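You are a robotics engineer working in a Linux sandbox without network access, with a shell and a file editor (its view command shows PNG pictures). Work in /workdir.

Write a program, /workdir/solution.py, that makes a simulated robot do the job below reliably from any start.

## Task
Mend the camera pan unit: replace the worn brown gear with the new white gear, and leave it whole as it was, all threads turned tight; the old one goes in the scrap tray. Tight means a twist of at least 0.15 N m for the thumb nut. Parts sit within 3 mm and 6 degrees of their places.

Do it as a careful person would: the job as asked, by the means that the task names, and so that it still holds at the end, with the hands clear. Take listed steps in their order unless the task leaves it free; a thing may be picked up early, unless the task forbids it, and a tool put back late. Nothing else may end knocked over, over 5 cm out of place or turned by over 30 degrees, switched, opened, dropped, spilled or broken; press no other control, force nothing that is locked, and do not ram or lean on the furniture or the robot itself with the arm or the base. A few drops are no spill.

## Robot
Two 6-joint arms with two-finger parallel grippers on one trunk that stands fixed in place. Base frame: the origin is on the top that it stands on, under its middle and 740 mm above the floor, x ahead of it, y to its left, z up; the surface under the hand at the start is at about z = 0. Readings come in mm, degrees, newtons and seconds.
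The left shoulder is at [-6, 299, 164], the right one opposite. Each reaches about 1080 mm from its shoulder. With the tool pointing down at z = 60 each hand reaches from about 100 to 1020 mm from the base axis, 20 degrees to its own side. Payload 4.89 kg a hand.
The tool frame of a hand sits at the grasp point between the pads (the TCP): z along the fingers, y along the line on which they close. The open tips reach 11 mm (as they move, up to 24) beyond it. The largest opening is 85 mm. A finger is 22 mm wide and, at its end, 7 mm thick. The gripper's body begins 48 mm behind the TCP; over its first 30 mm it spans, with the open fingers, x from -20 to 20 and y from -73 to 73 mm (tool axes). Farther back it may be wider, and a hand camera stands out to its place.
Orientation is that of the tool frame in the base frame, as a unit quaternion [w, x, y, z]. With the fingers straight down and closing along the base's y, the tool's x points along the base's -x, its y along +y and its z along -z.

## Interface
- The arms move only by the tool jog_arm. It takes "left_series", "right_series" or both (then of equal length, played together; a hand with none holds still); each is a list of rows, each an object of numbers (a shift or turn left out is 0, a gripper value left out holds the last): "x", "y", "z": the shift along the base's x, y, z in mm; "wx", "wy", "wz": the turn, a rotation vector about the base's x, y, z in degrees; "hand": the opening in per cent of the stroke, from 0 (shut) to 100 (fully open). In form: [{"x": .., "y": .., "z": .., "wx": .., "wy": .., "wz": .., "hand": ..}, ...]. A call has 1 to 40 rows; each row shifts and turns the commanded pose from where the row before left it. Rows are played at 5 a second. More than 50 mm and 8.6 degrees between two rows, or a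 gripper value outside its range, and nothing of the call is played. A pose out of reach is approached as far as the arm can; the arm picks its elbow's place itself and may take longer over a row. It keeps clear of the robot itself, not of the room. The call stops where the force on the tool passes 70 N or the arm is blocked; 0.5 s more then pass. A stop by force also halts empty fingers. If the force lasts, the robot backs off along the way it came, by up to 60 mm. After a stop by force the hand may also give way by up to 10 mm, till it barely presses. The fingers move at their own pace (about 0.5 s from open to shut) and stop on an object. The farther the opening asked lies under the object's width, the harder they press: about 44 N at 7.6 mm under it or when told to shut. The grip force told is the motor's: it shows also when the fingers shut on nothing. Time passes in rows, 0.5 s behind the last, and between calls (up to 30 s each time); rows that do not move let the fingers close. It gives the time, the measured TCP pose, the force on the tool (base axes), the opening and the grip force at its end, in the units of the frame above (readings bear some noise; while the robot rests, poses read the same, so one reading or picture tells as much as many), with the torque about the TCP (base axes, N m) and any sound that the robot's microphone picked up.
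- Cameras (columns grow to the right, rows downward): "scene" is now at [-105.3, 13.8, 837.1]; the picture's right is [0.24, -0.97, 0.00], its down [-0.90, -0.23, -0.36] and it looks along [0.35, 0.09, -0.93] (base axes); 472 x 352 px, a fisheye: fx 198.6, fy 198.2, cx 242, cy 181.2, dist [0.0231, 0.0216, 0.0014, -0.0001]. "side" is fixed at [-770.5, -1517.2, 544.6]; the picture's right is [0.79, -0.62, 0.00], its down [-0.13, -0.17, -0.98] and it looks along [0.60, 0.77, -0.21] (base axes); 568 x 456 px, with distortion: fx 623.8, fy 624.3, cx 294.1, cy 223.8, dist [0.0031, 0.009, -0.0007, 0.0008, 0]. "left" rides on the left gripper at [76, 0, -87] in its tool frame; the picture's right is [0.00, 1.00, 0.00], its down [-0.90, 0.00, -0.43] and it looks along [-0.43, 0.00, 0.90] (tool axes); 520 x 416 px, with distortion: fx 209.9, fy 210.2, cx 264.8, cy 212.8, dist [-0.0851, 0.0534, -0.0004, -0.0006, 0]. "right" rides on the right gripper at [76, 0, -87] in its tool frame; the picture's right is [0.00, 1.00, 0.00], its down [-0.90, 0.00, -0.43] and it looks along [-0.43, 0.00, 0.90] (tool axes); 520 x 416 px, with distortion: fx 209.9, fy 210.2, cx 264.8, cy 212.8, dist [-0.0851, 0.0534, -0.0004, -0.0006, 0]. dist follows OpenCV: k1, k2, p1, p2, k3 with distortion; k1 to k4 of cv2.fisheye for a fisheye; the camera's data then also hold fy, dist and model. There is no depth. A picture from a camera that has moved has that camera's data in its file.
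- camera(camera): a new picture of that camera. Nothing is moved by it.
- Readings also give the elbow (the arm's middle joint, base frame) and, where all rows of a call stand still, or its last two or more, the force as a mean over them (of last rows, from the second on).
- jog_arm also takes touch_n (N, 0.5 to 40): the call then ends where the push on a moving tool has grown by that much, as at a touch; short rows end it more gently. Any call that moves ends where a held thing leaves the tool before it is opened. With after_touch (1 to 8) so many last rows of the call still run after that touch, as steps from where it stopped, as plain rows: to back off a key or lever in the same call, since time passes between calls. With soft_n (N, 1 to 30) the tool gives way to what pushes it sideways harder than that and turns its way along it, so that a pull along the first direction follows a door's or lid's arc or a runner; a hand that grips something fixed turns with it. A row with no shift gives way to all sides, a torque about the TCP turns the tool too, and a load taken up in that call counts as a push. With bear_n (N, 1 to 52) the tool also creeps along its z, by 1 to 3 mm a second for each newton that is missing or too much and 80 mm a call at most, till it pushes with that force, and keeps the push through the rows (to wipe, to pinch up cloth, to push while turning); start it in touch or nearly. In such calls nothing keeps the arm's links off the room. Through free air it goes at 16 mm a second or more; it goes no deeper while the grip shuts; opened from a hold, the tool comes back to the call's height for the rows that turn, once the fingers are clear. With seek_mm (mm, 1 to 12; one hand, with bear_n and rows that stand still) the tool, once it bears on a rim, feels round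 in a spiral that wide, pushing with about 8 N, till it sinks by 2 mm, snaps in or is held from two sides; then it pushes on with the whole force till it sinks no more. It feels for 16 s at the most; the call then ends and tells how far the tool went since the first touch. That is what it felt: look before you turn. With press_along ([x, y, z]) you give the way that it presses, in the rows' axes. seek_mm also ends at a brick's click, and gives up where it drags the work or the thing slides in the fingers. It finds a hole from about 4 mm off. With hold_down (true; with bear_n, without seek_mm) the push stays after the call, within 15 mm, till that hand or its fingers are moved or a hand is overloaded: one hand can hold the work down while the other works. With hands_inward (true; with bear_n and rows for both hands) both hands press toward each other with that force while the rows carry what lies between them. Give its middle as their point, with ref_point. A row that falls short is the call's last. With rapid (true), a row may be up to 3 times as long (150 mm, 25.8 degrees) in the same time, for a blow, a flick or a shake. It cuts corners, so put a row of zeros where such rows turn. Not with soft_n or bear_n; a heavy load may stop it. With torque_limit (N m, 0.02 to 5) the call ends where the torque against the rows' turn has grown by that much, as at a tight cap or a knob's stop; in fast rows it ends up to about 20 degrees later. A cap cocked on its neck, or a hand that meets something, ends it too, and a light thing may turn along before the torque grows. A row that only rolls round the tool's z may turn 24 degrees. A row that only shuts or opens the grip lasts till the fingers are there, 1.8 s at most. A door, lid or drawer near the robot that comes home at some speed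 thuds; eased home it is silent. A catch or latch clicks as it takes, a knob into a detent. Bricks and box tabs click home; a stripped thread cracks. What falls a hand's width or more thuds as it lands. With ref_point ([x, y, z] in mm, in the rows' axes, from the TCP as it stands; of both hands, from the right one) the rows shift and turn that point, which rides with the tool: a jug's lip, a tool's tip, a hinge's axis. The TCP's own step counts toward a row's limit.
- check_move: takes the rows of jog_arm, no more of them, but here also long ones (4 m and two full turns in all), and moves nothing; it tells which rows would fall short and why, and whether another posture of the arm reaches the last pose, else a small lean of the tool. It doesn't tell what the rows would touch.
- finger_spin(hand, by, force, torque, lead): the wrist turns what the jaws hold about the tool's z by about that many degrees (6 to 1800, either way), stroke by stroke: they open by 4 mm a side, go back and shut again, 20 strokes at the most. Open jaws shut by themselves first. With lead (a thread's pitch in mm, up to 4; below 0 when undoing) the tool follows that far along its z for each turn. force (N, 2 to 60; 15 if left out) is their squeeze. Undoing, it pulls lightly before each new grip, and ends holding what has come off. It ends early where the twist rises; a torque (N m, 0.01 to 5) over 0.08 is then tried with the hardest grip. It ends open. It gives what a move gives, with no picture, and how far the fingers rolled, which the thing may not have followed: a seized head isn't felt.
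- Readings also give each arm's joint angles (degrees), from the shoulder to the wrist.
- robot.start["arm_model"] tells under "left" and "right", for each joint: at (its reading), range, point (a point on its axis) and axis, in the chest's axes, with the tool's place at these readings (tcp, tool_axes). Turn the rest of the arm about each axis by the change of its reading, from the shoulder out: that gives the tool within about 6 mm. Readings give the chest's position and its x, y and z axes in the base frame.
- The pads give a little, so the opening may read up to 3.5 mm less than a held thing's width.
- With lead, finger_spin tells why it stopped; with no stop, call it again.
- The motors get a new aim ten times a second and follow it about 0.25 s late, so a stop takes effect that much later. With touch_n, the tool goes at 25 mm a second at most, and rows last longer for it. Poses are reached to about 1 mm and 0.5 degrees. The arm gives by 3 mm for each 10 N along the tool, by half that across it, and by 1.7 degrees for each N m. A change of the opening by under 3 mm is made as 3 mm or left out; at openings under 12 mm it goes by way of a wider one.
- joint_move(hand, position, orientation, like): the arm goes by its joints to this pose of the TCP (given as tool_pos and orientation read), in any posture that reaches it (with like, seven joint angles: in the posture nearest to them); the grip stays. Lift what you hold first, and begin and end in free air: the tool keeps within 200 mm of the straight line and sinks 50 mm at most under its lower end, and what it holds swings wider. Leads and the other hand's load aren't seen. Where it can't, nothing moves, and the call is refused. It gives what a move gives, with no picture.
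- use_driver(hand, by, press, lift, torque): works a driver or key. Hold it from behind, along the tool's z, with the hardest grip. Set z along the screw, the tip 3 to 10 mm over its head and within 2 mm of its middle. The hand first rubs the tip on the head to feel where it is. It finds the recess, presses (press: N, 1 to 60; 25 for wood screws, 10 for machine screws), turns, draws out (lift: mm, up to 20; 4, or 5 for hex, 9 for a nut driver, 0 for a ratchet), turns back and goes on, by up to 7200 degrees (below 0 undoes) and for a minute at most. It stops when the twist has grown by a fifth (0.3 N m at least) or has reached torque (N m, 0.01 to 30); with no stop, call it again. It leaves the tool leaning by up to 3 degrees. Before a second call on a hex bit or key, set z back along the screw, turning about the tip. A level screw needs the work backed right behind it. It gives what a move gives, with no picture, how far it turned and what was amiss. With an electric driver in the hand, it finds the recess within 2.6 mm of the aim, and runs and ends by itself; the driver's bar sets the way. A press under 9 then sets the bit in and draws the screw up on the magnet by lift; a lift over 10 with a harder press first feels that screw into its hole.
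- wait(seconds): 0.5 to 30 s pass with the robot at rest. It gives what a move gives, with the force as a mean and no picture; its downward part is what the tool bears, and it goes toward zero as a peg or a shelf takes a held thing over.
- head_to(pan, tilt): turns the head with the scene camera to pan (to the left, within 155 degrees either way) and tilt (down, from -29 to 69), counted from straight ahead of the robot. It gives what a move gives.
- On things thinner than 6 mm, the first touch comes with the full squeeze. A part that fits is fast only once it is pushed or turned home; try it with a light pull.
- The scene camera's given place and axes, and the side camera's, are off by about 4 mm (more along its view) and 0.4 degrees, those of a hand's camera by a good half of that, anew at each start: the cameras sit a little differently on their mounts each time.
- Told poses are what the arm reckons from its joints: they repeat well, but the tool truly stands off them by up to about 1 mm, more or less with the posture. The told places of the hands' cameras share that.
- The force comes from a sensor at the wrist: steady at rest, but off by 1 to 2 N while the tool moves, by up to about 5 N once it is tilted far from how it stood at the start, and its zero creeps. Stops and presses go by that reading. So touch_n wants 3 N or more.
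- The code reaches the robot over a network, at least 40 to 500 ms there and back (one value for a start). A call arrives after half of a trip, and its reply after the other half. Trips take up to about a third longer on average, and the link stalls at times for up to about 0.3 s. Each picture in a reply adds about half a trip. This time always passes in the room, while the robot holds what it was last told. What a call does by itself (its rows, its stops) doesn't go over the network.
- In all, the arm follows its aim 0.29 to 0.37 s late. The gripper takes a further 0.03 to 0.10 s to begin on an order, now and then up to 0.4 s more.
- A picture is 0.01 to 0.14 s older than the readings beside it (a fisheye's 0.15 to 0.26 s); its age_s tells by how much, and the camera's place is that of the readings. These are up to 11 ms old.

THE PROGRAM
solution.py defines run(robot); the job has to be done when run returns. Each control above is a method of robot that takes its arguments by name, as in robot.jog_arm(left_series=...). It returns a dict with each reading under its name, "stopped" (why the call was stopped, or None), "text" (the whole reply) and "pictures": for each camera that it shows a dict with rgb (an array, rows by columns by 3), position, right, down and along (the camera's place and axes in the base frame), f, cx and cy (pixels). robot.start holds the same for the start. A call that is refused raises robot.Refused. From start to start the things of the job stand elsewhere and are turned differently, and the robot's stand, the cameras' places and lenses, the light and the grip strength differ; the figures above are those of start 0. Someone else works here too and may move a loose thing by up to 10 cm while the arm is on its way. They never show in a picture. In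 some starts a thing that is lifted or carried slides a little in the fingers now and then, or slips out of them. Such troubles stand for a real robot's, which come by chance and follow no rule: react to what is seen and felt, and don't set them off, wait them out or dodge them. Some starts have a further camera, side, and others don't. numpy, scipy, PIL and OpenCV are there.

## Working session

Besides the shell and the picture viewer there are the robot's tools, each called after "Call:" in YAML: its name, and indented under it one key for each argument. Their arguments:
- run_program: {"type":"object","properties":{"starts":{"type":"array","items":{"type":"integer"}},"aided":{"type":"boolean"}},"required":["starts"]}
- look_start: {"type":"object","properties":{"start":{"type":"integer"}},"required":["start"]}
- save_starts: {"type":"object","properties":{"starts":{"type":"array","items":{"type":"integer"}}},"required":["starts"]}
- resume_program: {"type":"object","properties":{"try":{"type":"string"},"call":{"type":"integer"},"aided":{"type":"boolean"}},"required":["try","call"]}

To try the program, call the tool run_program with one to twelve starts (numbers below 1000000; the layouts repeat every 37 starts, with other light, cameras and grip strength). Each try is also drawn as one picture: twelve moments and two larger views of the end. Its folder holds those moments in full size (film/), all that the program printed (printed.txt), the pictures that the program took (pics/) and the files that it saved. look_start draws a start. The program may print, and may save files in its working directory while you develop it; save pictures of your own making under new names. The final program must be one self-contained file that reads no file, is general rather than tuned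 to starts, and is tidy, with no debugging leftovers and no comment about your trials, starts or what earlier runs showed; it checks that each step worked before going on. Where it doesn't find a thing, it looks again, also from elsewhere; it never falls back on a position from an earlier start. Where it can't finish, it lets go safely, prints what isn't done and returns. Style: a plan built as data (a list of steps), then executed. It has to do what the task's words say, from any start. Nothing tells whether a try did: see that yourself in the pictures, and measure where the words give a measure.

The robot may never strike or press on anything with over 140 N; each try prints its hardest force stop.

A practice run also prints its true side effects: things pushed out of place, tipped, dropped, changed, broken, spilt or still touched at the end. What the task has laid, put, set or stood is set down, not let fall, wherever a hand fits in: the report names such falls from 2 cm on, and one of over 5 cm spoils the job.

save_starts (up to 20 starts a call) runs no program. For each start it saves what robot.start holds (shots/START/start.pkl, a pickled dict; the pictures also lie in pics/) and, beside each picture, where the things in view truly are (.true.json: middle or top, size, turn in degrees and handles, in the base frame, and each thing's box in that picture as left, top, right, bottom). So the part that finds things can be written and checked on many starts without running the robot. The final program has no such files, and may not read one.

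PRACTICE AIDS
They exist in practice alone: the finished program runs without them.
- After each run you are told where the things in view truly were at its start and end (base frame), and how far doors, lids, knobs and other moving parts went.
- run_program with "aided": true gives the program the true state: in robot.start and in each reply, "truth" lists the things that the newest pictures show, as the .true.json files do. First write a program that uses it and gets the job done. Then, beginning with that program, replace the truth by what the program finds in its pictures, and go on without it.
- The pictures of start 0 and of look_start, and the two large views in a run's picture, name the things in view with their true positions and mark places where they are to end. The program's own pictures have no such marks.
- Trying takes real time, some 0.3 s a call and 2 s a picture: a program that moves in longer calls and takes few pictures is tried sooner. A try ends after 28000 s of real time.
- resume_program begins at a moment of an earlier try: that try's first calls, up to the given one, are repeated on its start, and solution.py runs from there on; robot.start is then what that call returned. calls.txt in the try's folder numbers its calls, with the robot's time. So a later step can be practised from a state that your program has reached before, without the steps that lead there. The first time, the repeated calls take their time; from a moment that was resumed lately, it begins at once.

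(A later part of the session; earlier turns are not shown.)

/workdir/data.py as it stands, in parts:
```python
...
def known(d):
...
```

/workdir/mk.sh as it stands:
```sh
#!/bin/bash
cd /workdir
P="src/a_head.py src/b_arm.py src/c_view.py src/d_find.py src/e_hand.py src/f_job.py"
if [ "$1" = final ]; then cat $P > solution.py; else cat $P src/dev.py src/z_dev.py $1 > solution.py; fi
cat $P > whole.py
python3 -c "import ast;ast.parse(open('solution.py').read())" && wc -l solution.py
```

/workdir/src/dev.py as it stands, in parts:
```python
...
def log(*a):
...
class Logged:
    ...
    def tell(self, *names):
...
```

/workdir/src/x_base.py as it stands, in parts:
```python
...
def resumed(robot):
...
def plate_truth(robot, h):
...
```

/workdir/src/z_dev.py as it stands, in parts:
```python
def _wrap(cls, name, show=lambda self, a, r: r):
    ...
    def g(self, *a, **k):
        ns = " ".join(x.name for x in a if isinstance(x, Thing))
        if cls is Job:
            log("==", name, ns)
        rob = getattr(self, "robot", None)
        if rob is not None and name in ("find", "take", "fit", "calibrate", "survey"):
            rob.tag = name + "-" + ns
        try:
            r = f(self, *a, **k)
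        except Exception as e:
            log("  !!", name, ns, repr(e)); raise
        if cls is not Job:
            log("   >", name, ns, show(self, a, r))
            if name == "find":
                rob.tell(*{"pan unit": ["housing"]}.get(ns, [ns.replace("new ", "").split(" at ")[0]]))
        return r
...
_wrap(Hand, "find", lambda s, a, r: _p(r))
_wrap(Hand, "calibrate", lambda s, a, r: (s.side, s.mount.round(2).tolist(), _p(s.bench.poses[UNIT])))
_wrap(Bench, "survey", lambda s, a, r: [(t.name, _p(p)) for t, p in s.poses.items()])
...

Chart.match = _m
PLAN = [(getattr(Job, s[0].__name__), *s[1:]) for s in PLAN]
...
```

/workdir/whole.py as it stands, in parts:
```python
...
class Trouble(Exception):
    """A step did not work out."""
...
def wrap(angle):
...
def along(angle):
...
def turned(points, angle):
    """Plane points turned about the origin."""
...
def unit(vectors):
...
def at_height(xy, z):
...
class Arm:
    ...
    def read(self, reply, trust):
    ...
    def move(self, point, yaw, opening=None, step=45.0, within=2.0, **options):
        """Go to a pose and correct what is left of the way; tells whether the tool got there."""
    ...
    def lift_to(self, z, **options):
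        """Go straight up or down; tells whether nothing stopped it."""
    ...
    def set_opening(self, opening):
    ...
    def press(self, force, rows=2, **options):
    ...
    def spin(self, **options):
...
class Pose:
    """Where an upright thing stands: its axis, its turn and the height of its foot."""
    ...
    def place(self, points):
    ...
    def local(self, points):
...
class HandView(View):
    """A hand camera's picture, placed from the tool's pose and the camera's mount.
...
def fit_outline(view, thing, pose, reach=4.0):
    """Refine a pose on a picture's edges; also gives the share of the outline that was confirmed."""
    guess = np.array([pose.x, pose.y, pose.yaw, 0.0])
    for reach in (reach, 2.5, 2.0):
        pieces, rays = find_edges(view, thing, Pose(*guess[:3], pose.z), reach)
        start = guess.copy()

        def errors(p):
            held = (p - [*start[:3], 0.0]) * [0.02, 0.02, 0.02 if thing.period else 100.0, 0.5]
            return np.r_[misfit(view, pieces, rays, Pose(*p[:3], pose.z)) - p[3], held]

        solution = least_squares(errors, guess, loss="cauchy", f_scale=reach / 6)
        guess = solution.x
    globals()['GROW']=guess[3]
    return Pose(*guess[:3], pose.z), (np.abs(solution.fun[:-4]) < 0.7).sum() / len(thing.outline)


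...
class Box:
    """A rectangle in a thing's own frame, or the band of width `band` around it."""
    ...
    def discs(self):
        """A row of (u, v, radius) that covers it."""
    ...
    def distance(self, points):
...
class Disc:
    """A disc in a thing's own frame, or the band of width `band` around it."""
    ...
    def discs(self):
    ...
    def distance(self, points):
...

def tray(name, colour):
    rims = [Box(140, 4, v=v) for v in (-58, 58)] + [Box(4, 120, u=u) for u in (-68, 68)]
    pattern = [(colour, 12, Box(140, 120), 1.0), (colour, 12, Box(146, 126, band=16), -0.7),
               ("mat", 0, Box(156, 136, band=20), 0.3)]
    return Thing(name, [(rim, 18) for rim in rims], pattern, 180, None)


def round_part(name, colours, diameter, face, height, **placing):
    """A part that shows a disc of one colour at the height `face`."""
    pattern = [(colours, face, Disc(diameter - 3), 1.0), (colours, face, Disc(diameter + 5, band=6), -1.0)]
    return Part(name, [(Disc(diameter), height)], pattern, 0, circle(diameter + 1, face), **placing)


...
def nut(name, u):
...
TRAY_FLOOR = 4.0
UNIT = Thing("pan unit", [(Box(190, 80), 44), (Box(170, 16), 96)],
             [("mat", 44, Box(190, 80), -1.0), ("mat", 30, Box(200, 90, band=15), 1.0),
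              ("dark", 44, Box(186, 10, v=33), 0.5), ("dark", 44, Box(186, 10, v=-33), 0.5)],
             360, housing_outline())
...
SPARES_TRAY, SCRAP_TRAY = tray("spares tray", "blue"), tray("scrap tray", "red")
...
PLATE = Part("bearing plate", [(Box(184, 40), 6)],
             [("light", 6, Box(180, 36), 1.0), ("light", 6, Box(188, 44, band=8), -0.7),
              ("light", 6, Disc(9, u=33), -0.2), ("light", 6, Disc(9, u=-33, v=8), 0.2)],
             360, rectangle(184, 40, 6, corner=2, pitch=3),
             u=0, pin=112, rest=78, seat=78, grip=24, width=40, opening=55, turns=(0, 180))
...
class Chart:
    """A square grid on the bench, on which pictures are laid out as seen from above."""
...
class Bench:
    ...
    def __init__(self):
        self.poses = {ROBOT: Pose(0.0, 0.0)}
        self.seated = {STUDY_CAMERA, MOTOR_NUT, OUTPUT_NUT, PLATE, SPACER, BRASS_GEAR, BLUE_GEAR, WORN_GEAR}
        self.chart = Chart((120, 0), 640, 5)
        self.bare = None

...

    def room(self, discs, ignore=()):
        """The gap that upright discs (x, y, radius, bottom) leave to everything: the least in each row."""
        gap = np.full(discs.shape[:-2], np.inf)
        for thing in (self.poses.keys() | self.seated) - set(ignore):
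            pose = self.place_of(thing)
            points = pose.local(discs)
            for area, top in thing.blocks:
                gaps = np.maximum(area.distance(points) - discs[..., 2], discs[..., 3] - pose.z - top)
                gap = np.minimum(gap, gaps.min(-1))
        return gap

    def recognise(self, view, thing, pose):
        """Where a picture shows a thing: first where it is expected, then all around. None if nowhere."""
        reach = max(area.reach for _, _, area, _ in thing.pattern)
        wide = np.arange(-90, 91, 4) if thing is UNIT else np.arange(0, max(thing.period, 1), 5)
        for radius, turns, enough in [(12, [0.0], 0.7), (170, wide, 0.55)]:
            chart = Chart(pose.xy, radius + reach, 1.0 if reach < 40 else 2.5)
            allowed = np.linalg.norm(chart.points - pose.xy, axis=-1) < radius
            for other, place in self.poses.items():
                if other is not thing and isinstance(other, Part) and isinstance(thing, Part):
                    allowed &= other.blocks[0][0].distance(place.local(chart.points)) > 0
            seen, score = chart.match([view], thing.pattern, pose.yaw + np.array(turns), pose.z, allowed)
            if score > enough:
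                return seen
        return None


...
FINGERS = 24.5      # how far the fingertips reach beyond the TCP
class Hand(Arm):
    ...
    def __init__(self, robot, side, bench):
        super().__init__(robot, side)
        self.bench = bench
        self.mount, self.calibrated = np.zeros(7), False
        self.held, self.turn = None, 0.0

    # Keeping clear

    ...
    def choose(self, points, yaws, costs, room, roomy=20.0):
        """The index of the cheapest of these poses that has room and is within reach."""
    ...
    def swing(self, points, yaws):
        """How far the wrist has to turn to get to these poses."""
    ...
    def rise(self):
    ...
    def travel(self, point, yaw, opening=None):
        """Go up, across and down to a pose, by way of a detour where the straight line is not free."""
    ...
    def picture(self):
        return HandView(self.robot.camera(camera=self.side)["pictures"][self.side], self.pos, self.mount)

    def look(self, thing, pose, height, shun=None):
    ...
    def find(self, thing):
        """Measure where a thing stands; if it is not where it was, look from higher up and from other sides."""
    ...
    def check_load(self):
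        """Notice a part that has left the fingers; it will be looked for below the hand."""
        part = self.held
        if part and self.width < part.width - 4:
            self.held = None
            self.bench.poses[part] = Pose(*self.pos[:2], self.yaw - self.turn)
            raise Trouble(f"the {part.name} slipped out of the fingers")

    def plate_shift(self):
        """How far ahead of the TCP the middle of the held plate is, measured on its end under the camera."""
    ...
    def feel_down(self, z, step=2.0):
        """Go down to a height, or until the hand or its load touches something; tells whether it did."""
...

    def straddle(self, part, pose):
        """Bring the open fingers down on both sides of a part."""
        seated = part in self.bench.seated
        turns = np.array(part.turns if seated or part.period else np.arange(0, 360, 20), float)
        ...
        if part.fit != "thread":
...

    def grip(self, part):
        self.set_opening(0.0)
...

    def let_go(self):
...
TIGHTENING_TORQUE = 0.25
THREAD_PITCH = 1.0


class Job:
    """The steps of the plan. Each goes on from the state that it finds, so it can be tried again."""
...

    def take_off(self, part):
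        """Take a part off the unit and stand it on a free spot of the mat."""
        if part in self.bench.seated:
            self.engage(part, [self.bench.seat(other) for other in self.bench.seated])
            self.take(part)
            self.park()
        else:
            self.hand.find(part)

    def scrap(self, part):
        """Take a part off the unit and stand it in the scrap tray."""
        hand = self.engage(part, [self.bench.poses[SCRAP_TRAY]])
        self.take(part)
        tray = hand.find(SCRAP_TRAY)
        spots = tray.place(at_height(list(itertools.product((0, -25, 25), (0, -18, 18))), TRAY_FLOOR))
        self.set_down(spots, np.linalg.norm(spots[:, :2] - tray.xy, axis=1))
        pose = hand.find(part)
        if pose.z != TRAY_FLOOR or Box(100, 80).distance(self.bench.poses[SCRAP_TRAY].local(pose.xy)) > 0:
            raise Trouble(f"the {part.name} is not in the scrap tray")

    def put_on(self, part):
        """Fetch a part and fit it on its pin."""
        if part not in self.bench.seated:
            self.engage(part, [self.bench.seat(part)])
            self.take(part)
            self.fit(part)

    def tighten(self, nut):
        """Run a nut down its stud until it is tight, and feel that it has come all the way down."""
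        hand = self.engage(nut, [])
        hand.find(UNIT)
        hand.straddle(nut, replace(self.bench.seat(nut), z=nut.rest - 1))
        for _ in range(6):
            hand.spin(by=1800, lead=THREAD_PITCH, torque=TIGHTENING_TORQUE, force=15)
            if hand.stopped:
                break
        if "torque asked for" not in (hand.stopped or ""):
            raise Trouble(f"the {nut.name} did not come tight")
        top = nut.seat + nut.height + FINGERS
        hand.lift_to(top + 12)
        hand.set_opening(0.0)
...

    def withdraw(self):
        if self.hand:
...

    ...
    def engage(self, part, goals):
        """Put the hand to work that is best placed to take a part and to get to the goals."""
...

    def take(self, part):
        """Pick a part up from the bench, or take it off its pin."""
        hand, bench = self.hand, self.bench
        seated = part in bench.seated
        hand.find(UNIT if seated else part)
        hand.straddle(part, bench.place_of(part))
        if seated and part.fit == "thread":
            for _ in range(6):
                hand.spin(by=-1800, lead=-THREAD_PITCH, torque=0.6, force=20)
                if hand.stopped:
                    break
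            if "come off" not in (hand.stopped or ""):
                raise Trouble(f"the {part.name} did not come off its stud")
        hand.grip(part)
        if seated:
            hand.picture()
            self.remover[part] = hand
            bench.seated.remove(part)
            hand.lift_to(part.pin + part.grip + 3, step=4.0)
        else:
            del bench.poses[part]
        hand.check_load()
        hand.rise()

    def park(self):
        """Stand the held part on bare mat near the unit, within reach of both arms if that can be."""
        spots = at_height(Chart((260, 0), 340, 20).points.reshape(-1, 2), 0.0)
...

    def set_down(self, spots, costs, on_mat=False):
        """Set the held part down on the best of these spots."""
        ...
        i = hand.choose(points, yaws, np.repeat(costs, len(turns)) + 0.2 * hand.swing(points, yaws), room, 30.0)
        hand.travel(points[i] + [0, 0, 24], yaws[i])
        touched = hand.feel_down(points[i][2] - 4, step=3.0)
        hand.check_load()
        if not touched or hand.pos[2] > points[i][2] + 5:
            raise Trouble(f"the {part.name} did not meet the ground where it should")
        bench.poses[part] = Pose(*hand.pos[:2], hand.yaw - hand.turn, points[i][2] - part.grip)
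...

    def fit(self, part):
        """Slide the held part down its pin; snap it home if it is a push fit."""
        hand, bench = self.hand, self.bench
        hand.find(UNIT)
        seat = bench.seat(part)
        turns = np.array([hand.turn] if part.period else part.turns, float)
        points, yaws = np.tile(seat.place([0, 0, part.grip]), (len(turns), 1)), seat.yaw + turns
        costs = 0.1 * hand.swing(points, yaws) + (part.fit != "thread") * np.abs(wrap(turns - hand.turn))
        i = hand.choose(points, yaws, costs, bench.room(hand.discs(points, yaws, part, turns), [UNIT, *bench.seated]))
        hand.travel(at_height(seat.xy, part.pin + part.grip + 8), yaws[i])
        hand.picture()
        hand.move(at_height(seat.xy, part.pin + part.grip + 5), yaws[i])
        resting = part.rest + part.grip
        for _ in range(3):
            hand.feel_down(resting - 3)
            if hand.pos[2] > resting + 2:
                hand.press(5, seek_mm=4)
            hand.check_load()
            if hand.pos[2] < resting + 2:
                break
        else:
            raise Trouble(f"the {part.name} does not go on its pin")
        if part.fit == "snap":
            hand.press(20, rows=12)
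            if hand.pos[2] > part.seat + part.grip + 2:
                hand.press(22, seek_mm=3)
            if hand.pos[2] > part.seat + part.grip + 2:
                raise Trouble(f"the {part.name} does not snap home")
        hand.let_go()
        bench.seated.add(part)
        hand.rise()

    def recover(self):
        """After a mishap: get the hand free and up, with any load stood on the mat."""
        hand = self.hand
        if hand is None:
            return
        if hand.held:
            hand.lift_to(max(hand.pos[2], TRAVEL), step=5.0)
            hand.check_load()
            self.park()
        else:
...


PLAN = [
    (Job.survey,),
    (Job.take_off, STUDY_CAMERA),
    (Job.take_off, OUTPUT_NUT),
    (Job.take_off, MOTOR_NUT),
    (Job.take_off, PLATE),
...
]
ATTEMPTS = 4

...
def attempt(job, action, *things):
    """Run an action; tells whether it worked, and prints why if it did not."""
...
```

Call:
resume_program:
  try: "020_start0"
  call: 416
  aided: true

```text
start 0: the program ran to its end; ended at 1358 s after 247 calls; force stops 0; side effects: none; picture: runs/023_start0/film.png
truly, at the start (base frame, mm): pan unit housing middle [167.0, -79.0, 48.0], turned -59.0 degrees; white gear middle [189.0, 235.0, 15.0], turned -129.0 degrees; blue gear middle [168.0, -81.0, 65.0], turned -59.0 degrees; brass output gear middle [184.0, -108.0, 87.0], turned -59.0 degrees; bearing plate middle [167.0, -79.0, 81.0], turned -59.0 degrees; thumb nut middle [128.0, -12.0, 92.0], turned -59.0 degrees; study camera middle [179.0, -111.0, 123.0], turned -59.0 degrees; worn brown gear middle [153.0, -56.0, 57.0], turned -59.0 degrees; pan scrap top [349.0, -318.0, 4.0], turned -90.0 degrees; pan unit leaflet middle [482.0, -2.0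, 133.0], turned -93.0 degrees; scrap tray middle [349.0, -318.0, 9.0], turned -90.0 degrees
truly, at the end (base frame, mm): pan unit housing middle [165.0, -81.0, 48.0], turned -60.0 degrees; white gear middle [152.0, -57.0, 57.0], turned 127.0 degrees; blue gear middle [166.0, -82.0, 65.0], turned -81.0 degrees; brass output gear middle [182.0, -109.0, 87.0], turned -60.0 degrees; bearing plate middle [165.0, -80.0, 81.0], turned -60.0 degrees; thumb nut middle [260.0, 100.0, 9.0], turned 59.0 degrees; study camera middle [255.0, -23.0, 22.0], turned -59.0 degrees; worn brown gear middle [350.0, -317.0, 15.0], turned -141.0 degrees; pan scrap top [349.0, -318.0, 4.0], turned -90.0 degrees; plate rest middle [45.0, -190.0, 9.0], turned -90.0 degrees; scrap tray middle [349.0, -318.0, 9.0], turned -90.0 degrees; pan unit leaflet middle [482.0, -2.0, 133.0], turned -93.0 degrees; spares tray middle [189.0, 235.0, 9.0], turned -129.0 degrees
```

```bash
cd /workdir; grep "^===\|left the\|!!" runs/023_start0/log.txt | cut -c1-200
```

```text
=== lift 0 grip 23.3 lifted 25.4 [-0.7, -1.3, -1.9, -0.7, -0.7] None now grip 23.7 [165.0, -81.0, 106.0] 0
=== down -0.1 40.0
=== lift 1 grip 14.9 lifted 25.5 [-0.3, -0.8, -0.8, -0.6, -0.5] None now grip 15.4 [165.0, -81.0, 106.0] 0
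=== down 0.0 39.6
=== lift 2 grip 23.7 lifted 25.0 [-0.8, -0.8, 0.1, -0.4, -1.3] None now grip 24.2 [165.0, -80.0, 106.0] 0
=== down -0.1 40.0
=== lift 3 grip 14.7 lifted 25.1 [-0.6, -0.5, -0.8, -0.6, -0.8] None now grip 15.3 [165.0, -81.0, 105.0] 0
=== down 0.2 40.0
=== lift 4 grip 23.5 lifted 25.3 [-1.0, -1.0, -0.5, -1.2, -1.0] None now grip 23.8 [165.0, -81.0, 106.0] 0
=== down -0.1 40.0
=== lift 5 grip 14.9 lifted 25.5 [-0.8, -0.7, -0.6, -0.6, -0.9] None now grip 15.4 [165.0, -80.0, 106.0] 0
=== down -0.1 40.0
=== lift 6 grip 23.6 lifted 25.5 [-0.7, -1.4, -1.0, -2.3, -1.6] None now grip 24.1 [165.0, -80.0, 106.0] 0
=== down -0.2 40.0
=== lift 7 grip 15.7 lifted 25.3 [-1.4, -0.9, -0.2, -1.5, -1.5] None now grip 16.0 [164.0, -80.0, 106.0] 1
=== down -0.1 40.0
=== lift 8 grip 23.4 lifted 25.2 [-0.4, -0.8, -1.2, -1.3, -0.7] None now grip 23.6 [165.0, -80.0, 106.0] 0
=== down 0.0 40.0
=== lift 9 grip 15.5 lifted 25.2 [-1.5, -0.9, -1.7, -1.2, -1.1] None now grip 15.7 [165.0, -80.0, 106.0] 0
=== down -0.1 40.0
=== lift 10 grip 23.2 lifted 25.0 [-0.9, -1.3, -1.4, -1.3, -1.0] None now grip 23.2 [164.0, -80.0, 106.0] 0
=== down 17.6 40.0
=== lift 11 grip 14.7 lifted 24.6 [-0.4, 1.5, -0.2, -1.1, -0.8] None now grip 24.8 [166.0, -81.0, 96.0] 0
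=== down 9.9 40.0
=== lift 12 grip 23.4 lifted 24.8 [-1.3, -2.3, -2.1, -1.8, -0.9] None now grip 23.7 [165.0, -81.0, 106.0] 0
=== down 0.0 40.0
=== lift 13 grip 14.9 lifted 24.9 [-0.7, -1.8, -1.4, -1.3, -0.7] None now grip 15.3 [165.0, -81.0, 106.0] 1
=== down -0.1 40.0
=== lift 14 grip 23.2 lifted 25.2 [-1.6, -1.5, -1.6, -1.7, -1.3] None now grip 23.9 [165.0, -81.0, 106.0] 0
=== down 0.3 40.0
=== lift 15 grip 15.3 lifted 25.3 [-1.4, -1.7, -1.1, -0.5, -1.1] None now grip 15.6 [165.0, -81.0, 106.0] 0
=== down -0.2 40.0
=== lift 16 grip 23.4 lifted 25.4 [-1.2, -1.1, -1.4, -0.9, -1.5] None now grip 23.8 [165.0, -81.0, 106.0] 0
=== down 0.1 40.0
=== lift 17 grip 15.3 lifted 25.3 [-1.7, -1.6, -1.3, -1.3, -1.5] None now grip 15.6 [165.0, -81.0, 106.0] 0
=== down -0.2 40.0
=== lift 18 grip 23.2 lifted 25.5 [-1.5, -2.5, -2.3, -1.9, -1.3] None now grip 23.7 [166.0, -81.0, 106.0] 0
=== down -0.2 40.0
=== lift 19 grip 14.7 lifted 25.5 [-1.9, -1.7, -2.0, -1.8, -1.2] None now grip 15.2 [165.0, -81.0, 106.0] 0
=== down 0.0 40.0
=== lift 20 grip 23.5 lifted 25.1 [-0.8, -1.0, -1.6, -1.8, -1.4] None now grip 24.1 [165.0, -81.0, 106.0] 0
=== down 0.0 40.0
=== lift 21 grip 14.9 lifted 24.8 [-2.2, -1.5, -1.7, -1.6, -1.6] None now grip 15.2 [165.0, -81.0, 106.0] 0
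=== down 0.1 39.6
=== lift 22 grip 23.5 lifted 25.0 [-1.9, -2.0, -2.0, -1.5, -1.7] None now grip 24.5 [164.0, -81.0, 105.0] 0
=== down -0.1 40.0
=== lift 23 grip 15.2 lifted 24.8 [-1.4, -1.3, -1.7, -1.4, -1.6] None now grip 16.0 [165.0, -80.0, 105.0] 0
=== down 0.1 40.0
```

```bash
cd /workdir && grep -A14 "^=== lift 10" runs/023_start0/log.txt | cut -c1-200;  grep -B1 -A4 "^=== lift 11" runs/023_start0/log.txt | cut -c1-200 | tail -3; head -12 runs/023_start0/log.txt | cut -c1-200
```

```text
=== lift 10 grip 23.2 lifted 25.0 [-0.9, -1.3, -1.4, -1.3, -1.0] None now grip 23.2 [164.0, -80.0, 106.0] 0
  #116 1162s jog_ r [164.8, -79.9, 118.8] yaw 120.1 F[-1.0, 1.1, -2.0] M[-0.19, -0.16, 0.01] w40.0 {'touch_n': 4} stopped in row 6 (right hand): TOUCH
=== down 17.6 40.0
  #117 1163s jog_ r [164.8, -79.9, 118.7] yaw 120.1 F[-1.1, 1.1, -0.5] M[-0.16, -0.17, 0.01] w55.4  
  #118 1165s jog_ r [165.0, -80.5, 92.7] yaw 120.1 F[-0.5, 0.3, 0.5] M[-0.08, -0.07, 0.01] w55.4 {'touch_n': 5} 
  #119 1167s jog_ r [165.0, -80.6, 92.7] yaw 120.1 F[-0.8, -0.2, 0.4] M[-0.01, -0.11, 0.02] w39.6  
  #120 1168s jog_ r [164.8, -80.6, 96.7] yaw 120.1 F[-0.8, 0.6, -0.4] M[-0.08, -0.1, -0.03] w39.6  
  #121 1170s jog_ r [166.3, -80.8, 102.5] yaw 120.1 F[-2.0, 0.0, 1.5] M[-0.19, -0.22, -0.05] w40.0  
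  #122 1171s jog_ r [165.6, -80.9, 107.3] yaw 120.1 F[-1.4, 0.3, -0.2] M[-0.07, -0.18, -0.02] w40.0  
  #123 1172s jog_ r [165.9, -80.9, 113.3] yaw 120.1 F[-1.0, 0.6, -1.1] M[-0.1, -0.14, 0.0] w40.0  
  #124 1174s jog_ r [165.7, -81.0, 117.3] yaw 120.1 F[-1.5, 0.0, -0.8] M[-0.01, -0.22, 0.0] w40.0  
  #125 picture right 
=== lift 11 grip 14.7 lifted 24.6 [-0.4, 1.5, -0.2, -1.1, -0.8] None now grip 24.8 [166.0, -81.0, 96.0] 0
  #126 1177s jog_ r [165.8, -80.9, 102.6] yaw 120.1 F[-0.8, 0.1, -0.5] M[-0.06, -0.14, 0.03] w40.0 {'touch_n': 4} stopped in row 11 (right hand): TOUCH
=== down 9.9 40.0
=== down 9.9 40.0
  #127 1178s jog_ r [165.8, -80.9, 102.6] yaw 120.1 F[-0.5, 0.5, 0.1] M[-0.07, -0.08, 0.03] w55.4  
  #128 1179s jog_ r [165.0, -80.1, 101.5] yaw 120.5 F[-0.6, 0.8, 0.3] M[-0.12, -0.08, 0.03] w55.4 {'touch_n': 5} 
  #1 985s jog_ r [165.5, -80.6, 184.8] yaw 120.1 F[0.0, 0.2, -0.5] M[-0.02, 0.0, -0.01] w40.0  
  #2 986s jog_ r [165.7, -80.5, 143.8] yaw 120.1 F[-0.5, 0.9, 0.3] M[-0.14, -0.08, 0.01] w40.0  
  #3 picture right 
  #4 988s jog_ r [165.8, -79.6, 139.5] yaw 120.1 F[-0.6, 0.4, -0.2] M[-0.06, -0.08, 0.01] w40.0  
  #5 989s jog_ r [164.9, -79.6, 140.0] yaw 120.1 F[-0.5, 0.9, 0.2] M[-0.13, -0.08, 0.01] w40.0  
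  #6 998s jog_ r [164.8, -79.6, 101.3] yaw 120.1 F[-0.9, 1.0, 0.7] M[-0.18, -0.17, 0.01] w40.0 {'touch_n': 3.5} stopped in row 40 (right hand): TOUCH
  #7 1000s jog_ r [164.8, -79.6, 101.2] yaw 120.1 F[-0.4, 0.6, 0.4] M[-0.1, -0.05, -0.01] w55.4  
  #8 1001s jog_ r [164.6, -80.6, 101.3] yaw 120.7 F[-1.2, 1.4, 0.5] M[-0.2, -0.16, -0.01] w55.4 {'touch_n': 5} 
  #9 1002s jog_ r [164.6, -80.6, 101.3] yaw 120.7 F[-0.8, 1.1, 0.2] M[-0.21, -0.08, 0.0] w40.0  
  #10 1003s jog_ r [164.6, -80.6, 105.5] yaw 120.7 F[-1.1, 1.2, -0.7] M[-0.19, -0.14, 0.0] w40.0  
  #11 1005s jog_ r [165.2, -80.7, 111.3] yaw 120.7 F[-1.1, 0.9, -1.3] M[-0.16, -0.16, -0.01] w40.0  
  #12 1006s jog_ r [165.1, -80.7, 116.5] yaw 120.7 F[-1.8, 0.4, -1.9] M[-0.06, -0.27, -0.02] w40.0  
```

```bash
cd /workdir && cat src/x_base.py > src/x_plate.py && cat >> src/x_plate.py <<'E'
def fetch(robot, job, b, h):
    """Get the plate into the hand from wherever it truly is."""
    for k in range(6):
        try:
            if h.width > 30 and h.held:
                h.lift_to(max(h.pos[2], 144), step=4); h.check_load(); h.rise(); return
            h.held = None
            h.set_opening(55); h.rise(); h.find(UNIT); t = robot.known["bearing plate"]
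            if t["foot_top_z"][0] > 50:
                seat = b.seat(PLATE); yaw = seat.yaw + 180
                h.travel(at_height(seat.xy, 135), yaw)
                h.move(at_height(seat.xy, np.mean(t["foot_top_z"]) + 20.7), yaw, step=4, touch_n=5)
                h.grip(PLATE); h.turn = 180
            else:
                b.poses[PLATE] = Pose(*t["centre"][:2], t["yaw"])
                h.find(PLATE); h.straddle(PLATE, b.poses[PLATE]); h.grip(PLATE); del b.poses[PLATE]
        except Trouble as e:
            log("!!", e)


def run(robot):
    robot, job, b, h = resumed(robot)
    h.held, h.turn = PLATE, 180.0
    offs = [(1.2, 0, 0), (0, 1.2, 0), (0, 0, 0.8), (-1.2, -1, -0.6), (2, 0, 0), (0, -2, 0), (0, 0, -1.5), (-3, 0, 0)]
    for off in offs:
        for mode in ("soft", "touch"):
          fetch(robot, job, b, h)
          try:
            log("==== trial", off, mode)
            h.find(UNIT)
            seat = b.seat(PLATE); yaw = seat.yaw + h.turn
            h.travel(at_height(seat.xy, 144), yaw)
            shift = h.plate_shift(); t = plate_truth(robot, h)
            log("     shift %.2f" % shift)
            xy = seat.xy - shift * along(yaw) + turned(off[:2], seat.yaw)
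            h.move(at_height(xy, 140), yaw + off[2], within=0.6)
            for k in range(4):
                h.lift_to(99, step=1.0, touch_n=3.5 if mode == "soft" else 6.0)
                log("     at", seat.local(h.pos).round(2), "yaw %.2f z %.1f" % (wrap(h.yaw - yaw), h.pos[2]))
                if h.pos[2] < 103.5 or h.width < 30: break
                if mode == "soft":
                    h.press(4, rows=10, soft_n=1)
                    log("     at", seat.local(h.pos).round(2), "yaw %.2f z %.1f" % (wrap(h.yaw - yaw), h.pos[2]), "tilt", h.axes[:2, 2].round(3))
                    if h.pos[2] < 103.5 or h.width < 30: break
            h.picture(); t = plate_truth(robot, h)
            if h.pos[2] < 122 or h.width < 30:
                h.set_opening(55); h.held = None; h.lift_to(130); h.picture(); t = plate_truth(robot, h)
            else:
                h.lift_to(146, step=3)
                if t["tilt"] > 1:
                    job.park()
          except Trouble as e:
            log("!!", e)
E
./mk.sh src/x_plate.py
```

```text
1273 solution.py
```

Call:
resume_program:
  try: "020_start0"
  call: 416
  aided: true

```text
start 0: the program ran to its end; ended at 1791 s after 573 calls; force stops 0; side effects: none; picture: runs/024_start0/film.png
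truly, at the start (base frame, mm): pan unit housing middle [167.0, -79.0, 48.0], turned -59.0 degrees; white gear middle [189.0, 235.0, 15.0], turned -129.0 degrees; blue gear middle [168.0, -81.0, 65.0], turned -59.0 degrees; brass output gear middle [184.0, -108.0, 87.0], turned -59.0 degrees; bearing plate middle [167.0, -79.0, 81.0], turned -59.0 degrees; thumb nut middle [128.0, -12.0, 92.0], turned -59.0 degrees; study camera middle [179.0, -111.0, 123.0], turned -59.0 degrees; worn brown gear middle [153.0, -56.0, 57.0], turned -59.0 degrees; pan scrap top [349.0, -318.0, 4.0], turned -90.0 degrees; pan unit leaflet middle [482.0, -2.0, 133.0], turned -93.0 degrees; scrap tray middle [349.0, -318.0, 9.0], turned -90.0 degrees
truly, at the end (base frame, mm): pan unit housing middle [165.0, -81.0, 48.0], turned -60.0 degrees; white gear middle [152.0, -57.0, 57.0], turned 127.0 degrees; blue gear middle [166.0, -82.0, 65.0], turned -81.0 degrees; brass output gear middle [182.0, -109.0, 87.0], turned -60.0 degrees; orange spacer middle [151.0, -57.0, 72.0], turned -11.0 degrees; bearing plate middle [80.0, -194.0, 14.0], turned -38.0 degrees; thumb nut middle [260.0, 100.0, 9.0], turned 59.0 degrees; study camera middle [255.0, -23.0, 22.0], turned -59.0 degrees; worn brown gear middle [350.0, -317.0, 15.0], turned -141.0 degrees; pan scrap top [349.0, -318.0, 4.0], turned -90.0 degrees; plate rest middle [27.0, -208.0, 9.0], turned -81.0 degrees; pan unit leaflet middle [482.0, -2.0, 133.0], turned -93.0 degrees; scrap tray middle [349.0, -318.0, 9.0], turned -90.0 degrees; spares tray middle [189.0, 235.0, 9.0], turned -129.0 degrees
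```

```bash
cd /workdir; grep "^====\|left the\|!!\|  at \|T plate\|shift\|soft_n" runs/024_start0/log.txt | sed -e 's/ unit \[.*//; s/jog_ r \[[^]]*\] yaw [-0-9.]*//' | cut -c1-170
```

```text
==== trial (1.2, 0, 0) soft
     T plate [166.0, -81.0, 123.0] -60.0 tilt 0 [120.0, 126.0]
     shift -0.99
     at [-0.02 -0.49] yaw -0.24 z 117.6
  #13 1004s  F[-0.8, 1.7, -0.3] M[-0.21, -0.13, 0.03] w40.0 {'bear_n': 4, 'soft_n': 1} 
     at [ 0.04 -0.41] yaw -0.24 z 111.7 tilt [ 0.002 -0.001]
     at [-0.35 -0.07] yaw -0.24 z 101.1
     T plate [165.0, -81.0, 81.0] -60.0 tilt 0 [78.0, 84.0]
     T plate [165.0, -81.0, 81.0] -60.0 tilt 0 [78.0, 84.0]
==== trial (1.2, 0, 0) touch
     T plate [165.0, -81.0, 123.0] -60.0 tilt 0 [120.0, 126.0]
     shift 0.47
     at [1.14 0.34] yaw -0.02 z 104.8
     at [0.9  0.72] yaw -0.02 z 101.6
     T plate [166.0, -81.0, 81.0] -60.0 tilt 0 [78.0, 84.0]
     T plate [166.0, -81.0, 81.0] -60.0 tilt 0 [78.0, 84.0]
==== trial (0, 1.2, 0) soft
     T plate [166.0, -81.0, 122.0] -60.0 tilt 0 [119.0, 126.0]
     shift -0.05
     at [-0.18  1.38] yaw -0.36 z 113.3
  #66 1097s  F[-1.1, 0.4, -0.2] M[-0.16, -0.06, 0.08] w40.0 {'bear_n': 4, 'soft_n': 1} 
     at [-0.09  0.75] yaw -0.26 z 110.0 tilt [-0.013  0.005]
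     at [0.19 0.82] yaw -0.26 z 110.0
  #68 1101s  F[-3.6, 1.5, 2.3] M[-0.16, -0.04, 0.06] w40.0 {'bear_n': 4, 'soft_n': 1} 
     at [0.1  0.87] yaw -0.16 z 107.3 tilt [ 0.003 -0.006]
     at [-0.22  0.71] yaw -0.16 z 105.5
  #70 1105s  F[-1.0, 0.7, 1.3] M[-0.2, -0.15, 0.02] w40.0 {'bear_n': 4, 'soft_n': 1} 
     at [0.04 0.56] yaw -0.36 z 105.3 tilt [ 0.003 -0.006]
     at [0.  0.7] yaw -0.42 z 102.1
     T plate [166.0, -81.0, 81.0] -60.0 tilt 0 [77.0, 84.0]
     T plate [166.0, -81.0, 81.0] -60.0 tilt 0 [78.0, 84.0]
==== trial (0, 1.2, 0) touch
     T plate [165.0, -81.0, 122.0] -60.0 tilt 1 [119.0, 126.0]
     shift -0.03
     at [-0.09  1.15] yaw -0.05 z 119.1
     at [-0.19  0.98] yaw -0.05 z 101.8
     T plate [166.0, -80.0, 81.0] -60.0 tilt 1 [77.0, 84.0]
     T plate [166.0, -80.0, 81.0] -60.0 tilt 0 [78.0, 84.0]
==== trial (0, 0, 0.8) soft
     T plate [164.0, -79.0, 123.0] -60.0 tilt 0 [120.0, 127.0]
     shift 1.24
     at [ 1.95 -0.02] yaw 0.73 z 102.2
     T plate [166.0, -81.0, 81.0] -59.0 tilt 1 [77.0, 85.0]
     T plate [166.0, -81.0, 81.0] -59.0 tilt 0 [78.0, 84.0]
==== trial (0, 0, 0.8) touch
     T plate [166.0, -82.0, 122.0] -59.0 tilt 0 [119.0, 126.0]
     shift -0.49
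     at [-0.53 -0.14] yaw 0.57 z 120.1
     at [-0.54 -0.36] yaw 0.67 z 119.4
     at [-0.78 -0.57] yaw 0.57 z 111.5
     at [-0.65  0.05] yaw 0.31 z 108.1
     T plate [166.0, -81.0, 87.0] -59.0 tilt 4 [78.0, 96.0]
     T plate [165.0, -81.0, 81.0] -59.0 tilt 0 [78.0, 84.0]
==== trial (-1.2, -1, -0.6) soft
     T plate [165.0, -81.0, 123.0] -60.0 tilt 0 [119.0, 127.0]
     shift -0.01
     at [-1.01 -0.83] yaw -0.71 z 135.3
  #176 1282s  F[-0.7, -0.2, 3.0] M[-0.13, -0.11, -0.01] w40.0 {'bear_n': 4, 'soft_n': 1} 
     at [-0.96 -0.74] yaw -0.71 z 135.3 tilt [-0.    -0.004]
     at [-0.76 -0.4 ] yaw -0.56 z 109.9
  #178 1290s  F[1.0, -0.7, 2.8] M[0.07, 0.1, 0.02] w40.0 {'bear_n': 4, 'soft_n': 1} 
     at [-0.47 -0.1 ] yaw -0.56 z 109.3 tilt [-0.008  0.007]
     at [-0.47 -0.1 ] yaw -0.56 z 101.0
     T plate [165.0, -80.0, 81.0] -60.0 tilt 0 [78.0, 84.0]
     T plate [165.0, -80.0, 81.0] -60.0 tilt 0 [78.0, 84.0]
==== trial (-1.2, -1, -0.6) touch
     T plate [164.0, -80.0, 123.0] -60.0 tilt 0 [119.0, 126.0]
     shift 2.13
     at [ 1.3  -1.26] yaw -0.96 z 110.9
     at [ 1.3  -1.26] yaw -0.96 z 110.9
     at [ 1.26 -1.13] yaw -0.96 z 110.9
     at [ 1.17 -1.08] yaw -0.81 z 110.9
     T plate [164.0, -81.0, 90.0] -61.0 tilt 6 [76.0, 103.0]
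     T plate [165.0, -81.0, 81.0] -60.0 tilt 0 [78.0, 84.0]
==== trial (2, 0, 0) soft
     T plate [165.0, -81.0, 124.0] -60.0 tilt 1 [120.0, 128.0]
     shift -0.80
     at [ 0.16 -0.12] yaw -0.33 z 118.1
  #230 1380s  F[-0.2, 1.6, -0.6] M[-0.14, -0.03, 0.03] w40.0 {'bear_n': 4, 'soft_n': 1} 
     at [ 0.   -0.38] yaw -0.23 z 106.8 tilt [ 0.    -0.007]
     at [-0.49 -0.44] yaw -0.33 z 101.4
     T plate [165.0, -81.0, 81.0] -60.0 tilt 0 [77.0, 84.0]
     T plate [165.0, -81.0, 81.0] -60.0 tilt 0 [78.0, 84.0]
==== trial (2, 0, 0) touch
     T plate [166.0, -80.0, 123.0] -60.0 tilt 1 [120.0, 127.0]
     shift -0.46
     at [1.05 0.36] yaw -0.18 z 118.8
     at [0.81 0.15] yaw -0.18 z 101.5
     T plate [166.0, -81.0, 81.0] -60.0 tilt 0 [77.0, 84.0]
     T plate [166.0, -81.0, 81.0] -60.0 tilt 0 [78.0, 84.0]
==== trial (0, -2, 0) soft
     T plate [167.0, -82.0, 123.0] -60.0 tilt 0 [120.0, 127.0]
     shift -1.14
     at [-1.17 -1.05] yaw 0.00 z 112.5
  #280 1470s  F[2.0, 1.4, 0.0] M[0.02, -0.05, -0.01] w40.0 {'bear_n': 4, 'soft_n': 1} 
     at [-1.58 -1.16] yaw 0.00 z 103.3 tilt [0.005 0.001]
     T plate [165.0, -81.0, 82.0] -60.0 tilt 0 [79.0, 85.0]
     T plate [165.0, -81.0, 81.0] -60.0 tilt 0 [78.0, 84.0]
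==== trial (0, -2, 0) touch
  #297 1495s  F[0.5, 0.3, 0.0] M[-0.05, 0.07, 0.01] w0.0  stopped in row 8 (right hand): the held thing left the tool
  !! find pan unit Trouble('the bearing plate slipped out of the fingers')
!! the bearing plate slipped out of the fingers
!! the right hand has no room or reach
!! the right hand has no room or reach
!! the right hand has no room or reach
!! the right hand has no room or reach
!! the right hand has no room or reach
!! the right hand has no room or reach
==== trial (0, 0, -1.5) soft
     T plate [80.0, -194.0, 14.0] -38.0 tilt 173 [0.0, 28.0]
     shift 0.85
     at [ 0.56 -0.09] yaw -1.65 z 98.1
     T plate [80.0, -194.0, 14.0] -38.0 tilt 173 [0.0, 28.0]
     T plate [80.0, -194.0, 14.0] -38.0 tilt 173 [0.0, 28.0]
!! the right hand has no room or reach
!! the right hand has no room or reach
!! the right hand has no room or reach
!! the right hand has no room or reach
!! the right hand has no room or reach
!! the right hand has no room or reach
==== trial (0, 0, -1.5) touch
     T plate [80.0, -194.0, 14.0] -38.0 tilt 173 [0.0, 28.0]
     shift 0.82
     at [ 0.98 -0.34] yaw -1.47 z 98.9
     T plate [80.0, -194.0, 14.0] -38.0 tilt 173 [0.0, 28.0]
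     T plate [80.0, -194.0, 14.0] -38.0 tilt 173 [0.0, 28.0]
!! the right hand has no room or reach
!! the right hand has no room or reach
!! the right hand has no room or reach
!! the right hand has no room or reach
!! the right hand has no room or reach
!! the right hand has no room or reach
==== trial (-3, 0, 0) soft
     T plate [80.0, -194.0, 14.0] -38.0 tilt 173 [0.0, 28.0]
     shift 0.93
     at [-2.15  0.86] yaw 0.17 z 98.1
     T plate [80.0, -194.0, 14.0] -38.0 tilt 173 [0.0, 28.0]
     T plate [80.0, -194.0, 14.0] -38.0 tilt 173 [0.0, 28.0]
!! the right hand has no room or reach
!! the right hand has no room or reach
!! the right hand has no room or reach
!! the right hand has no room or reach
!! the right hand has no room or reach
!! the right hand has no room or reach
==== trial (-3, 0, 0) touch
     T plate [80.0, -194.0, 14.0] -38.0 tilt 173 [0.0, 28.0]
     shift 0.86
     at [-2.73  0.1 ] yaw -0.24 z 98.0
     T plate [80.0, -194.0, 14.0] -38.0 tilt 173 [0.0, 28.0]
     T plate [80.0, -194.0, 14.0] -38.0 tilt 173 [0.0, 28.0]
```

```bash
cd /workdir && python3 - <<'E'
s=open('src/c_view.py').read()
s=s.replace("    globals()['GROW']=guess[3]\n","")
open('src/c_view.py','w').write(s)

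s=open('src/d_find.py').read()
s=s.replace('''    pattern = [(colours, face, Disc(diameter - 3), 1.0), (colours, face, Disc(diameter + 5, band=6), -1.0)]
''','''    around = Disc(diameter + 5, band=6)
    pattern = [(colours, face, Disc(diameter - 3), 1.0), (colours, face, around, -1.0), (GROUND, face, around, 0.5)]
''')
s=s.replace('''def tray(name''','''GROUND = "mat blue red"     # the colours of the mat and of the trays


def tray(name''')
s=s.replace('''("light", 6, Box(188, 44, band=8), -0.7),
''','''("light", 6, Box(188, 44, band=8), -0.7),
              (GROUND, 6, Box(188, 44, band=8), 0.5),
''')
s=s.replace('''        self.chart = Chart((120, 0), 640, 5)
''','''        self.fallen_on_pin = set()
        self.chart = Chart((120, 0), 640, 5)
''')
s=s.replace('''    def room(self''','''    def lose(self, part, pose):
        """Note where a part left the fingers; above its pin it may well have landed on that."""
        self.poses[part] = pose
        if np.linalg.norm(pose.xy - self.seat(part).xy) < 10:
            self.fallen_on_pin.add(part)

    def room(self''')
s=s.replace('''                if other is not thing and isinstance(other, Part) and isinstance(thing, Part):
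''','''                if other is not thing and isinstance(thing, Part) and other not in (SPARES_TRAY, SCRAP_TRAY):
''').replace("(170, wide, 0.55)","(170, wide, 0.6)")
open('src/d_find.py','w').write(s)

s=open('src/e_hand.py').read()
s=s.replace('''            self.bench.poses[part] = Pose(*self.pos[:2], self.yaw - self.turn)
''','''            self.bench.lose(part, Pose(*self.pos[:2], self.yaw - self.turn))
''')
s=s.replace('''        self.held, self.turn = None, 0.0
''','''        self.held, self.turn = None, 0.0
        self.view = None
''').replace('''        return HandView(self.robot.camera(camera=self.side)["pictures"][self.side], self.pos, self.mount)
''','''        self.view = HandView(self.robot.camera(camera=self.side)["pictures"][self.side], self.pos, self.mount)
        return self.view
''')
a=s.index('    def straddle'); b=s.index('    def grip(')
s=s[:a]+'''    def feel_top(self, part):
        """Touch a part on the unit with shut fingers, to make sure that it is all the way down."""
        top = part.seat + part.height + FINGERS
        self.lift_to(top + 16)
        self.set_opening(0.0)
        home = self.feel_down(top - 4, step=1.5) and abs(self.pos[2] - top) < 2.0
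        self.rise()
        if not home:
            raise Trouble(f"the {part.name} is not down in its place")

    def straddle(self, part, pose, on_pin):
        """Bring the open fingers down on both sides of a part, turned as they will have to be on the unit."""
        yaw = pose.yaw if part.period else self.bench.poses[UNIT].yaw
        turns = np.array(part.turns if on_pin or part.period else np.arange(0, 360, 20), float)
        points, yaws = np.tile(pose.place([0, 0, part.grip]), (len(turns), 1)), yaw + turns
        costs = 0.1 * self.swing(points, yaws)
        if part.fit != "thread":
            costs += 0.3 * np.abs(wrap(2 * turns))
        ignore = [part, UNIT, *self.bench.seated] if on_pin else [part]
        i = self.choose(points, yaws, costs, self.bench.room(self.discs(points, yaws, part, turns), ignore))
        top = max(pose.z + part.height, part.pin * on_pin)
        self.travel(at_height(pose.xy, top + FINGERS + 8), yaws[i], part.opening)
        self.picture()
        self.move(points[i], yaws[i], step=4.0, touch_n=5.0)
        if self.pos[2] > points[i][2] + 1.5:
            raise Trouble(f"the fingers met something on their way down to the {part.name}")
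        self.turn = turns[i]

'''+s[b:]
open('src/e_hand.py','w').write(s)

s=open('src/f_job.py').read()
a=s.index('    def take_off'); b=s.index('    def withdraw')
s=s[:a]+'''    def take_off(self, part):
        """Take a part off the unit and stand it on a free spot of the mat."""
        hand = self.engage(part, [self.bench.seat(other) for other in self.bench.seated])
        if part in self.bench.seated | self.bench.fallen_on_pin:
            self.take(part)
            self.park()
        else:
            hand.find(part)

    def scrap(self, part):
        """Take a part off the unit and stand it in the scrap tray."""
        hand = self.engage(part, [self.bench.poses[SCRAP_TRAY]])
        tray = hand.find(SCRAP_TRAY)
        self.take(part)
        spots = tray.place(at_height(list(itertools.product((0, -25, 25), (0, -18, 18))), TRAY_FLOOR))
        self.set_down(spots, np.linalg.norm(spots[:, :2] - tray.xy, axis=1))
        pose = hand.find(part)
        if pose.z != TRAY_FLOOR or Box(100, 80).distance(self.bench.poses[SCRAP_TRAY].local(pose.xy)) > 0:
            raise Trouble(f"the {part.name} is not in the scrap tray")

    def put_on(self, part):
        """Fetch a part, fit it on its pin and see that it is there."""
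        hand = self.engage(part, [self.bench.seat(part)])
        if part not in self.bench.seated:
            hand.find(UNIT)
            self.take(part)
            self.fit(part)
        hand.find(UNIT)
        colours, z, area, _ = part.pattern[0]
        if colour_share(hand.view, colours, area, z, self.bench.seat(part)) < 0.4:
            self.bench.seated.remove(part)
            self.bench.lose(part, replace(self.bench.seat(part), z=0.0))
            raise Trouble(f"the {part.name} is not to be seen on its pin")

    def tighten(self, nut):
        """Run a nut down its stud until it is tight, and feel that it has come all the way down."""
        hand = self.engage(nut, [])
        hand.find(UNIT)
        hand.straddle(nut, replace(self.bench.seat(nut), z=nut.rest - 1), on_pin=True)
        for _ in range(6):
            hand.spin(by=1800, lead=THREAD_PITCH, torque=TIGHTENING_TORQUE, force=15)
            if hand.stopped:
                break
        if "torque asked for" not in (hand.stopped or ""):
            raise Trouble(f"the {nut.name} did not come tight")
        hand.feel_top(nut)

'''+s[b:]
a=s.index('    def take(self'); b=s.index('    def park')
s=s[:a]+'''    def take(self, part):
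        """Pick a part up from the bench, or take it off its pin."""
        hand, bench = self.hand, self.bench
        on_pin = part in bench.seated | bench.fallen_on_pin
        pose = hand.find(UNIT if on_pin else part)
        if on_pin:
            pose = replace(bench.seat(part), z=part.seat if part in bench.seated else part.rest)
        bench.fallen_on_pin.discard(part)
        hand.straddle(part, pose, on_pin)
        if on_pin and part.fit == "thread":
            for _ in range(6):
                hand.spin(by=-1800, lead=-THREAD_PITCH, torque=0.6, force=20)
                if hand.stopped:
                    break
            if "come off" not in (hand.stopped or ""):
                raise Trouble(f"the {part.name} did not come off its stud")
        hand.grip(part)
        bench.seated.discard(part)
        bench.poses.pop(part, None)
        if on_pin:
            self.remover[part] = hand
            hand.lift_to(part.pin + part.grip + 3, step=4.0)
        hand.check_load()
        hand.rise()

'''+s[b:]
s=s.replace('''        hand.travel(points[i] + [0, 0, 24], yaws[i])
        touched = hand.feel_down(points[i][2] - 4, step=3.0)
        hand.check_load()
        if not touched or hand.pos[2] > points[i][2] + 5:
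''','''        hand.travel(points[i] + [0, 0, 28], yaws[i])
        touched = hand.feel_down(points[i][2] - 8, step=3.0)
        hand.check_load()
        if not touched or hand.pos[2] > points[i][2] + SLIDE:
            bench.bare[np.linalg.norm(bench.chart.points - points[i][:2], axis=-1) < 50] = 0.0
''')
a=s.index('    def fit(self'); b=s.index('    def recover')
s=s[:a]+'''    def fit(self, part):
        """Slide the held part down its pin; snap it home if it is a push fit."""
        hand, bench = self.hand, self.bench
        seat = bench.seat(part)
        turns = np.array([hand.turn] if part.period else part.turns, float)
        points, yaws = np.tile(seat.place([0, 0, part.grip]), (len(turns), 1)), seat.yaw + turns
        costs = 0.1 * hand.swing(points, yaws) + (part.fit != "thread") * np.abs(wrap(turns - hand.turn))
        i = hand.choose(points, yaws, costs, bench.room(hand.discs(points, yaws, part, turns), [UNIT, *bench.seated]))
        on_tip, resting = part.pin + part.grip, part.rest + part.grip
        hand.travel(at_height(seat.xy, on_tip + SLIDE + 4), yaws[i])
        hand.picture()
        shift = hand.plate_shift() if part is PLATE else 0.0
        hand.move(at_height(seat.xy - shift * along(yaws[i]), on_tip + SLIDE), yaws[i], within=0.8)
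        for _ in range(5):
            touched = hand.feel_down(resting - 6, step=1.0 if part is PLATE else 1.5)
            hand.check_load()
            if hand.pos[2] < resting + 2:
                break
            if part is PLATE or hand.pos[2] < on_tip - 4:
                hand.press(4, rows=10, soft_n=1)
            else:
                hand.press(5, seek_mm=4)
        hand.check_load()
        home = touched and hand.pos[2] < resting + 2
        if home and part.fit == "snap":
            hand.press(20, rows=12)
            if hand.pos[2] > part.seat + part.grip + 2:
                hand.press(22, seek_mm=3)
            hand.check_load()
            home = hand.pos[2] < part.seat + part.grip + 2
        if touched and (home or hand.pos[2] < on_tip - 4):
            hand.let_go()
            if home:
                bench.seated.add(part)
            else:
                bench.lose(part, replace(seat, z=0.0))
        if not home:
            raise Trouble(f"the {part.name} does not go down its pin")
        hand.rise()

'''+s[b:]
s=s.replace("THREAD_PITCH = 1.0\n","THREAD_PITCH = 1.0\nSLIDE = 12.0        # how much lower than it was gripped a part may have come to sit in the fingers\n").replace("ATTEMPTS = 4","ATTEMPTS = 6")
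open('src/f_job.py','w').write(s)

s=open('src/z_dev.py').read()
s=s.replace('''            log("  !!", name, ns, repr(e)); raise''','''            log("  !!", name, ns, repr(e))
            if name == "find":
                rob.tell(ns.replace("new ", "").split(" at ")[0])
            raise''')
s=s.replace('''if rob is not None and name in ("find", "take", "fit", "calibrate", "survey"):''','''if rob is not None and name in ("find", "straddle", "fit", "calibrate", "survey"):''')
s=s.replace('''_wrap(Hand, "calibrate"''','''_wrap(Hand, "straddle", lambda s, a, r: s.turn)
_wrap(Hand, "plate_shift")
_wrap(Hand, "calibrate"''')
s+='''
'''
s=s.replace('''Chart.match = _m''','''_cs = colour_share


def colour_share(*a):
    r = _cs(*a); log("     share", a[1], "%.2f" % r); return r


Chart.match = _m''')
open('src/z_dev.py','w').write(s)
E
cat src/x_base.py > src/x_end.py && cat >> src/x_end.py <<'E'
def run(robot):
    robot, job, b, h = resumed(robot)
    h.set_opening(55); h.lift_to(185)
    b.poses[PLATE] = Pose(280, -200, -120)
    for step in PLAN[13:]:
        for _ in range(ATTEMPTS):
            if attempt(job, *step):
                break
            any(attempt(job, Job.recover) for _ in range(ATTEMPTS))
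        else:
            return
E
./mk.sh src/x_end.py; python3 -m pyflakes whole.py 2>/dev/null | head
```

```text
1282 solution.py
```

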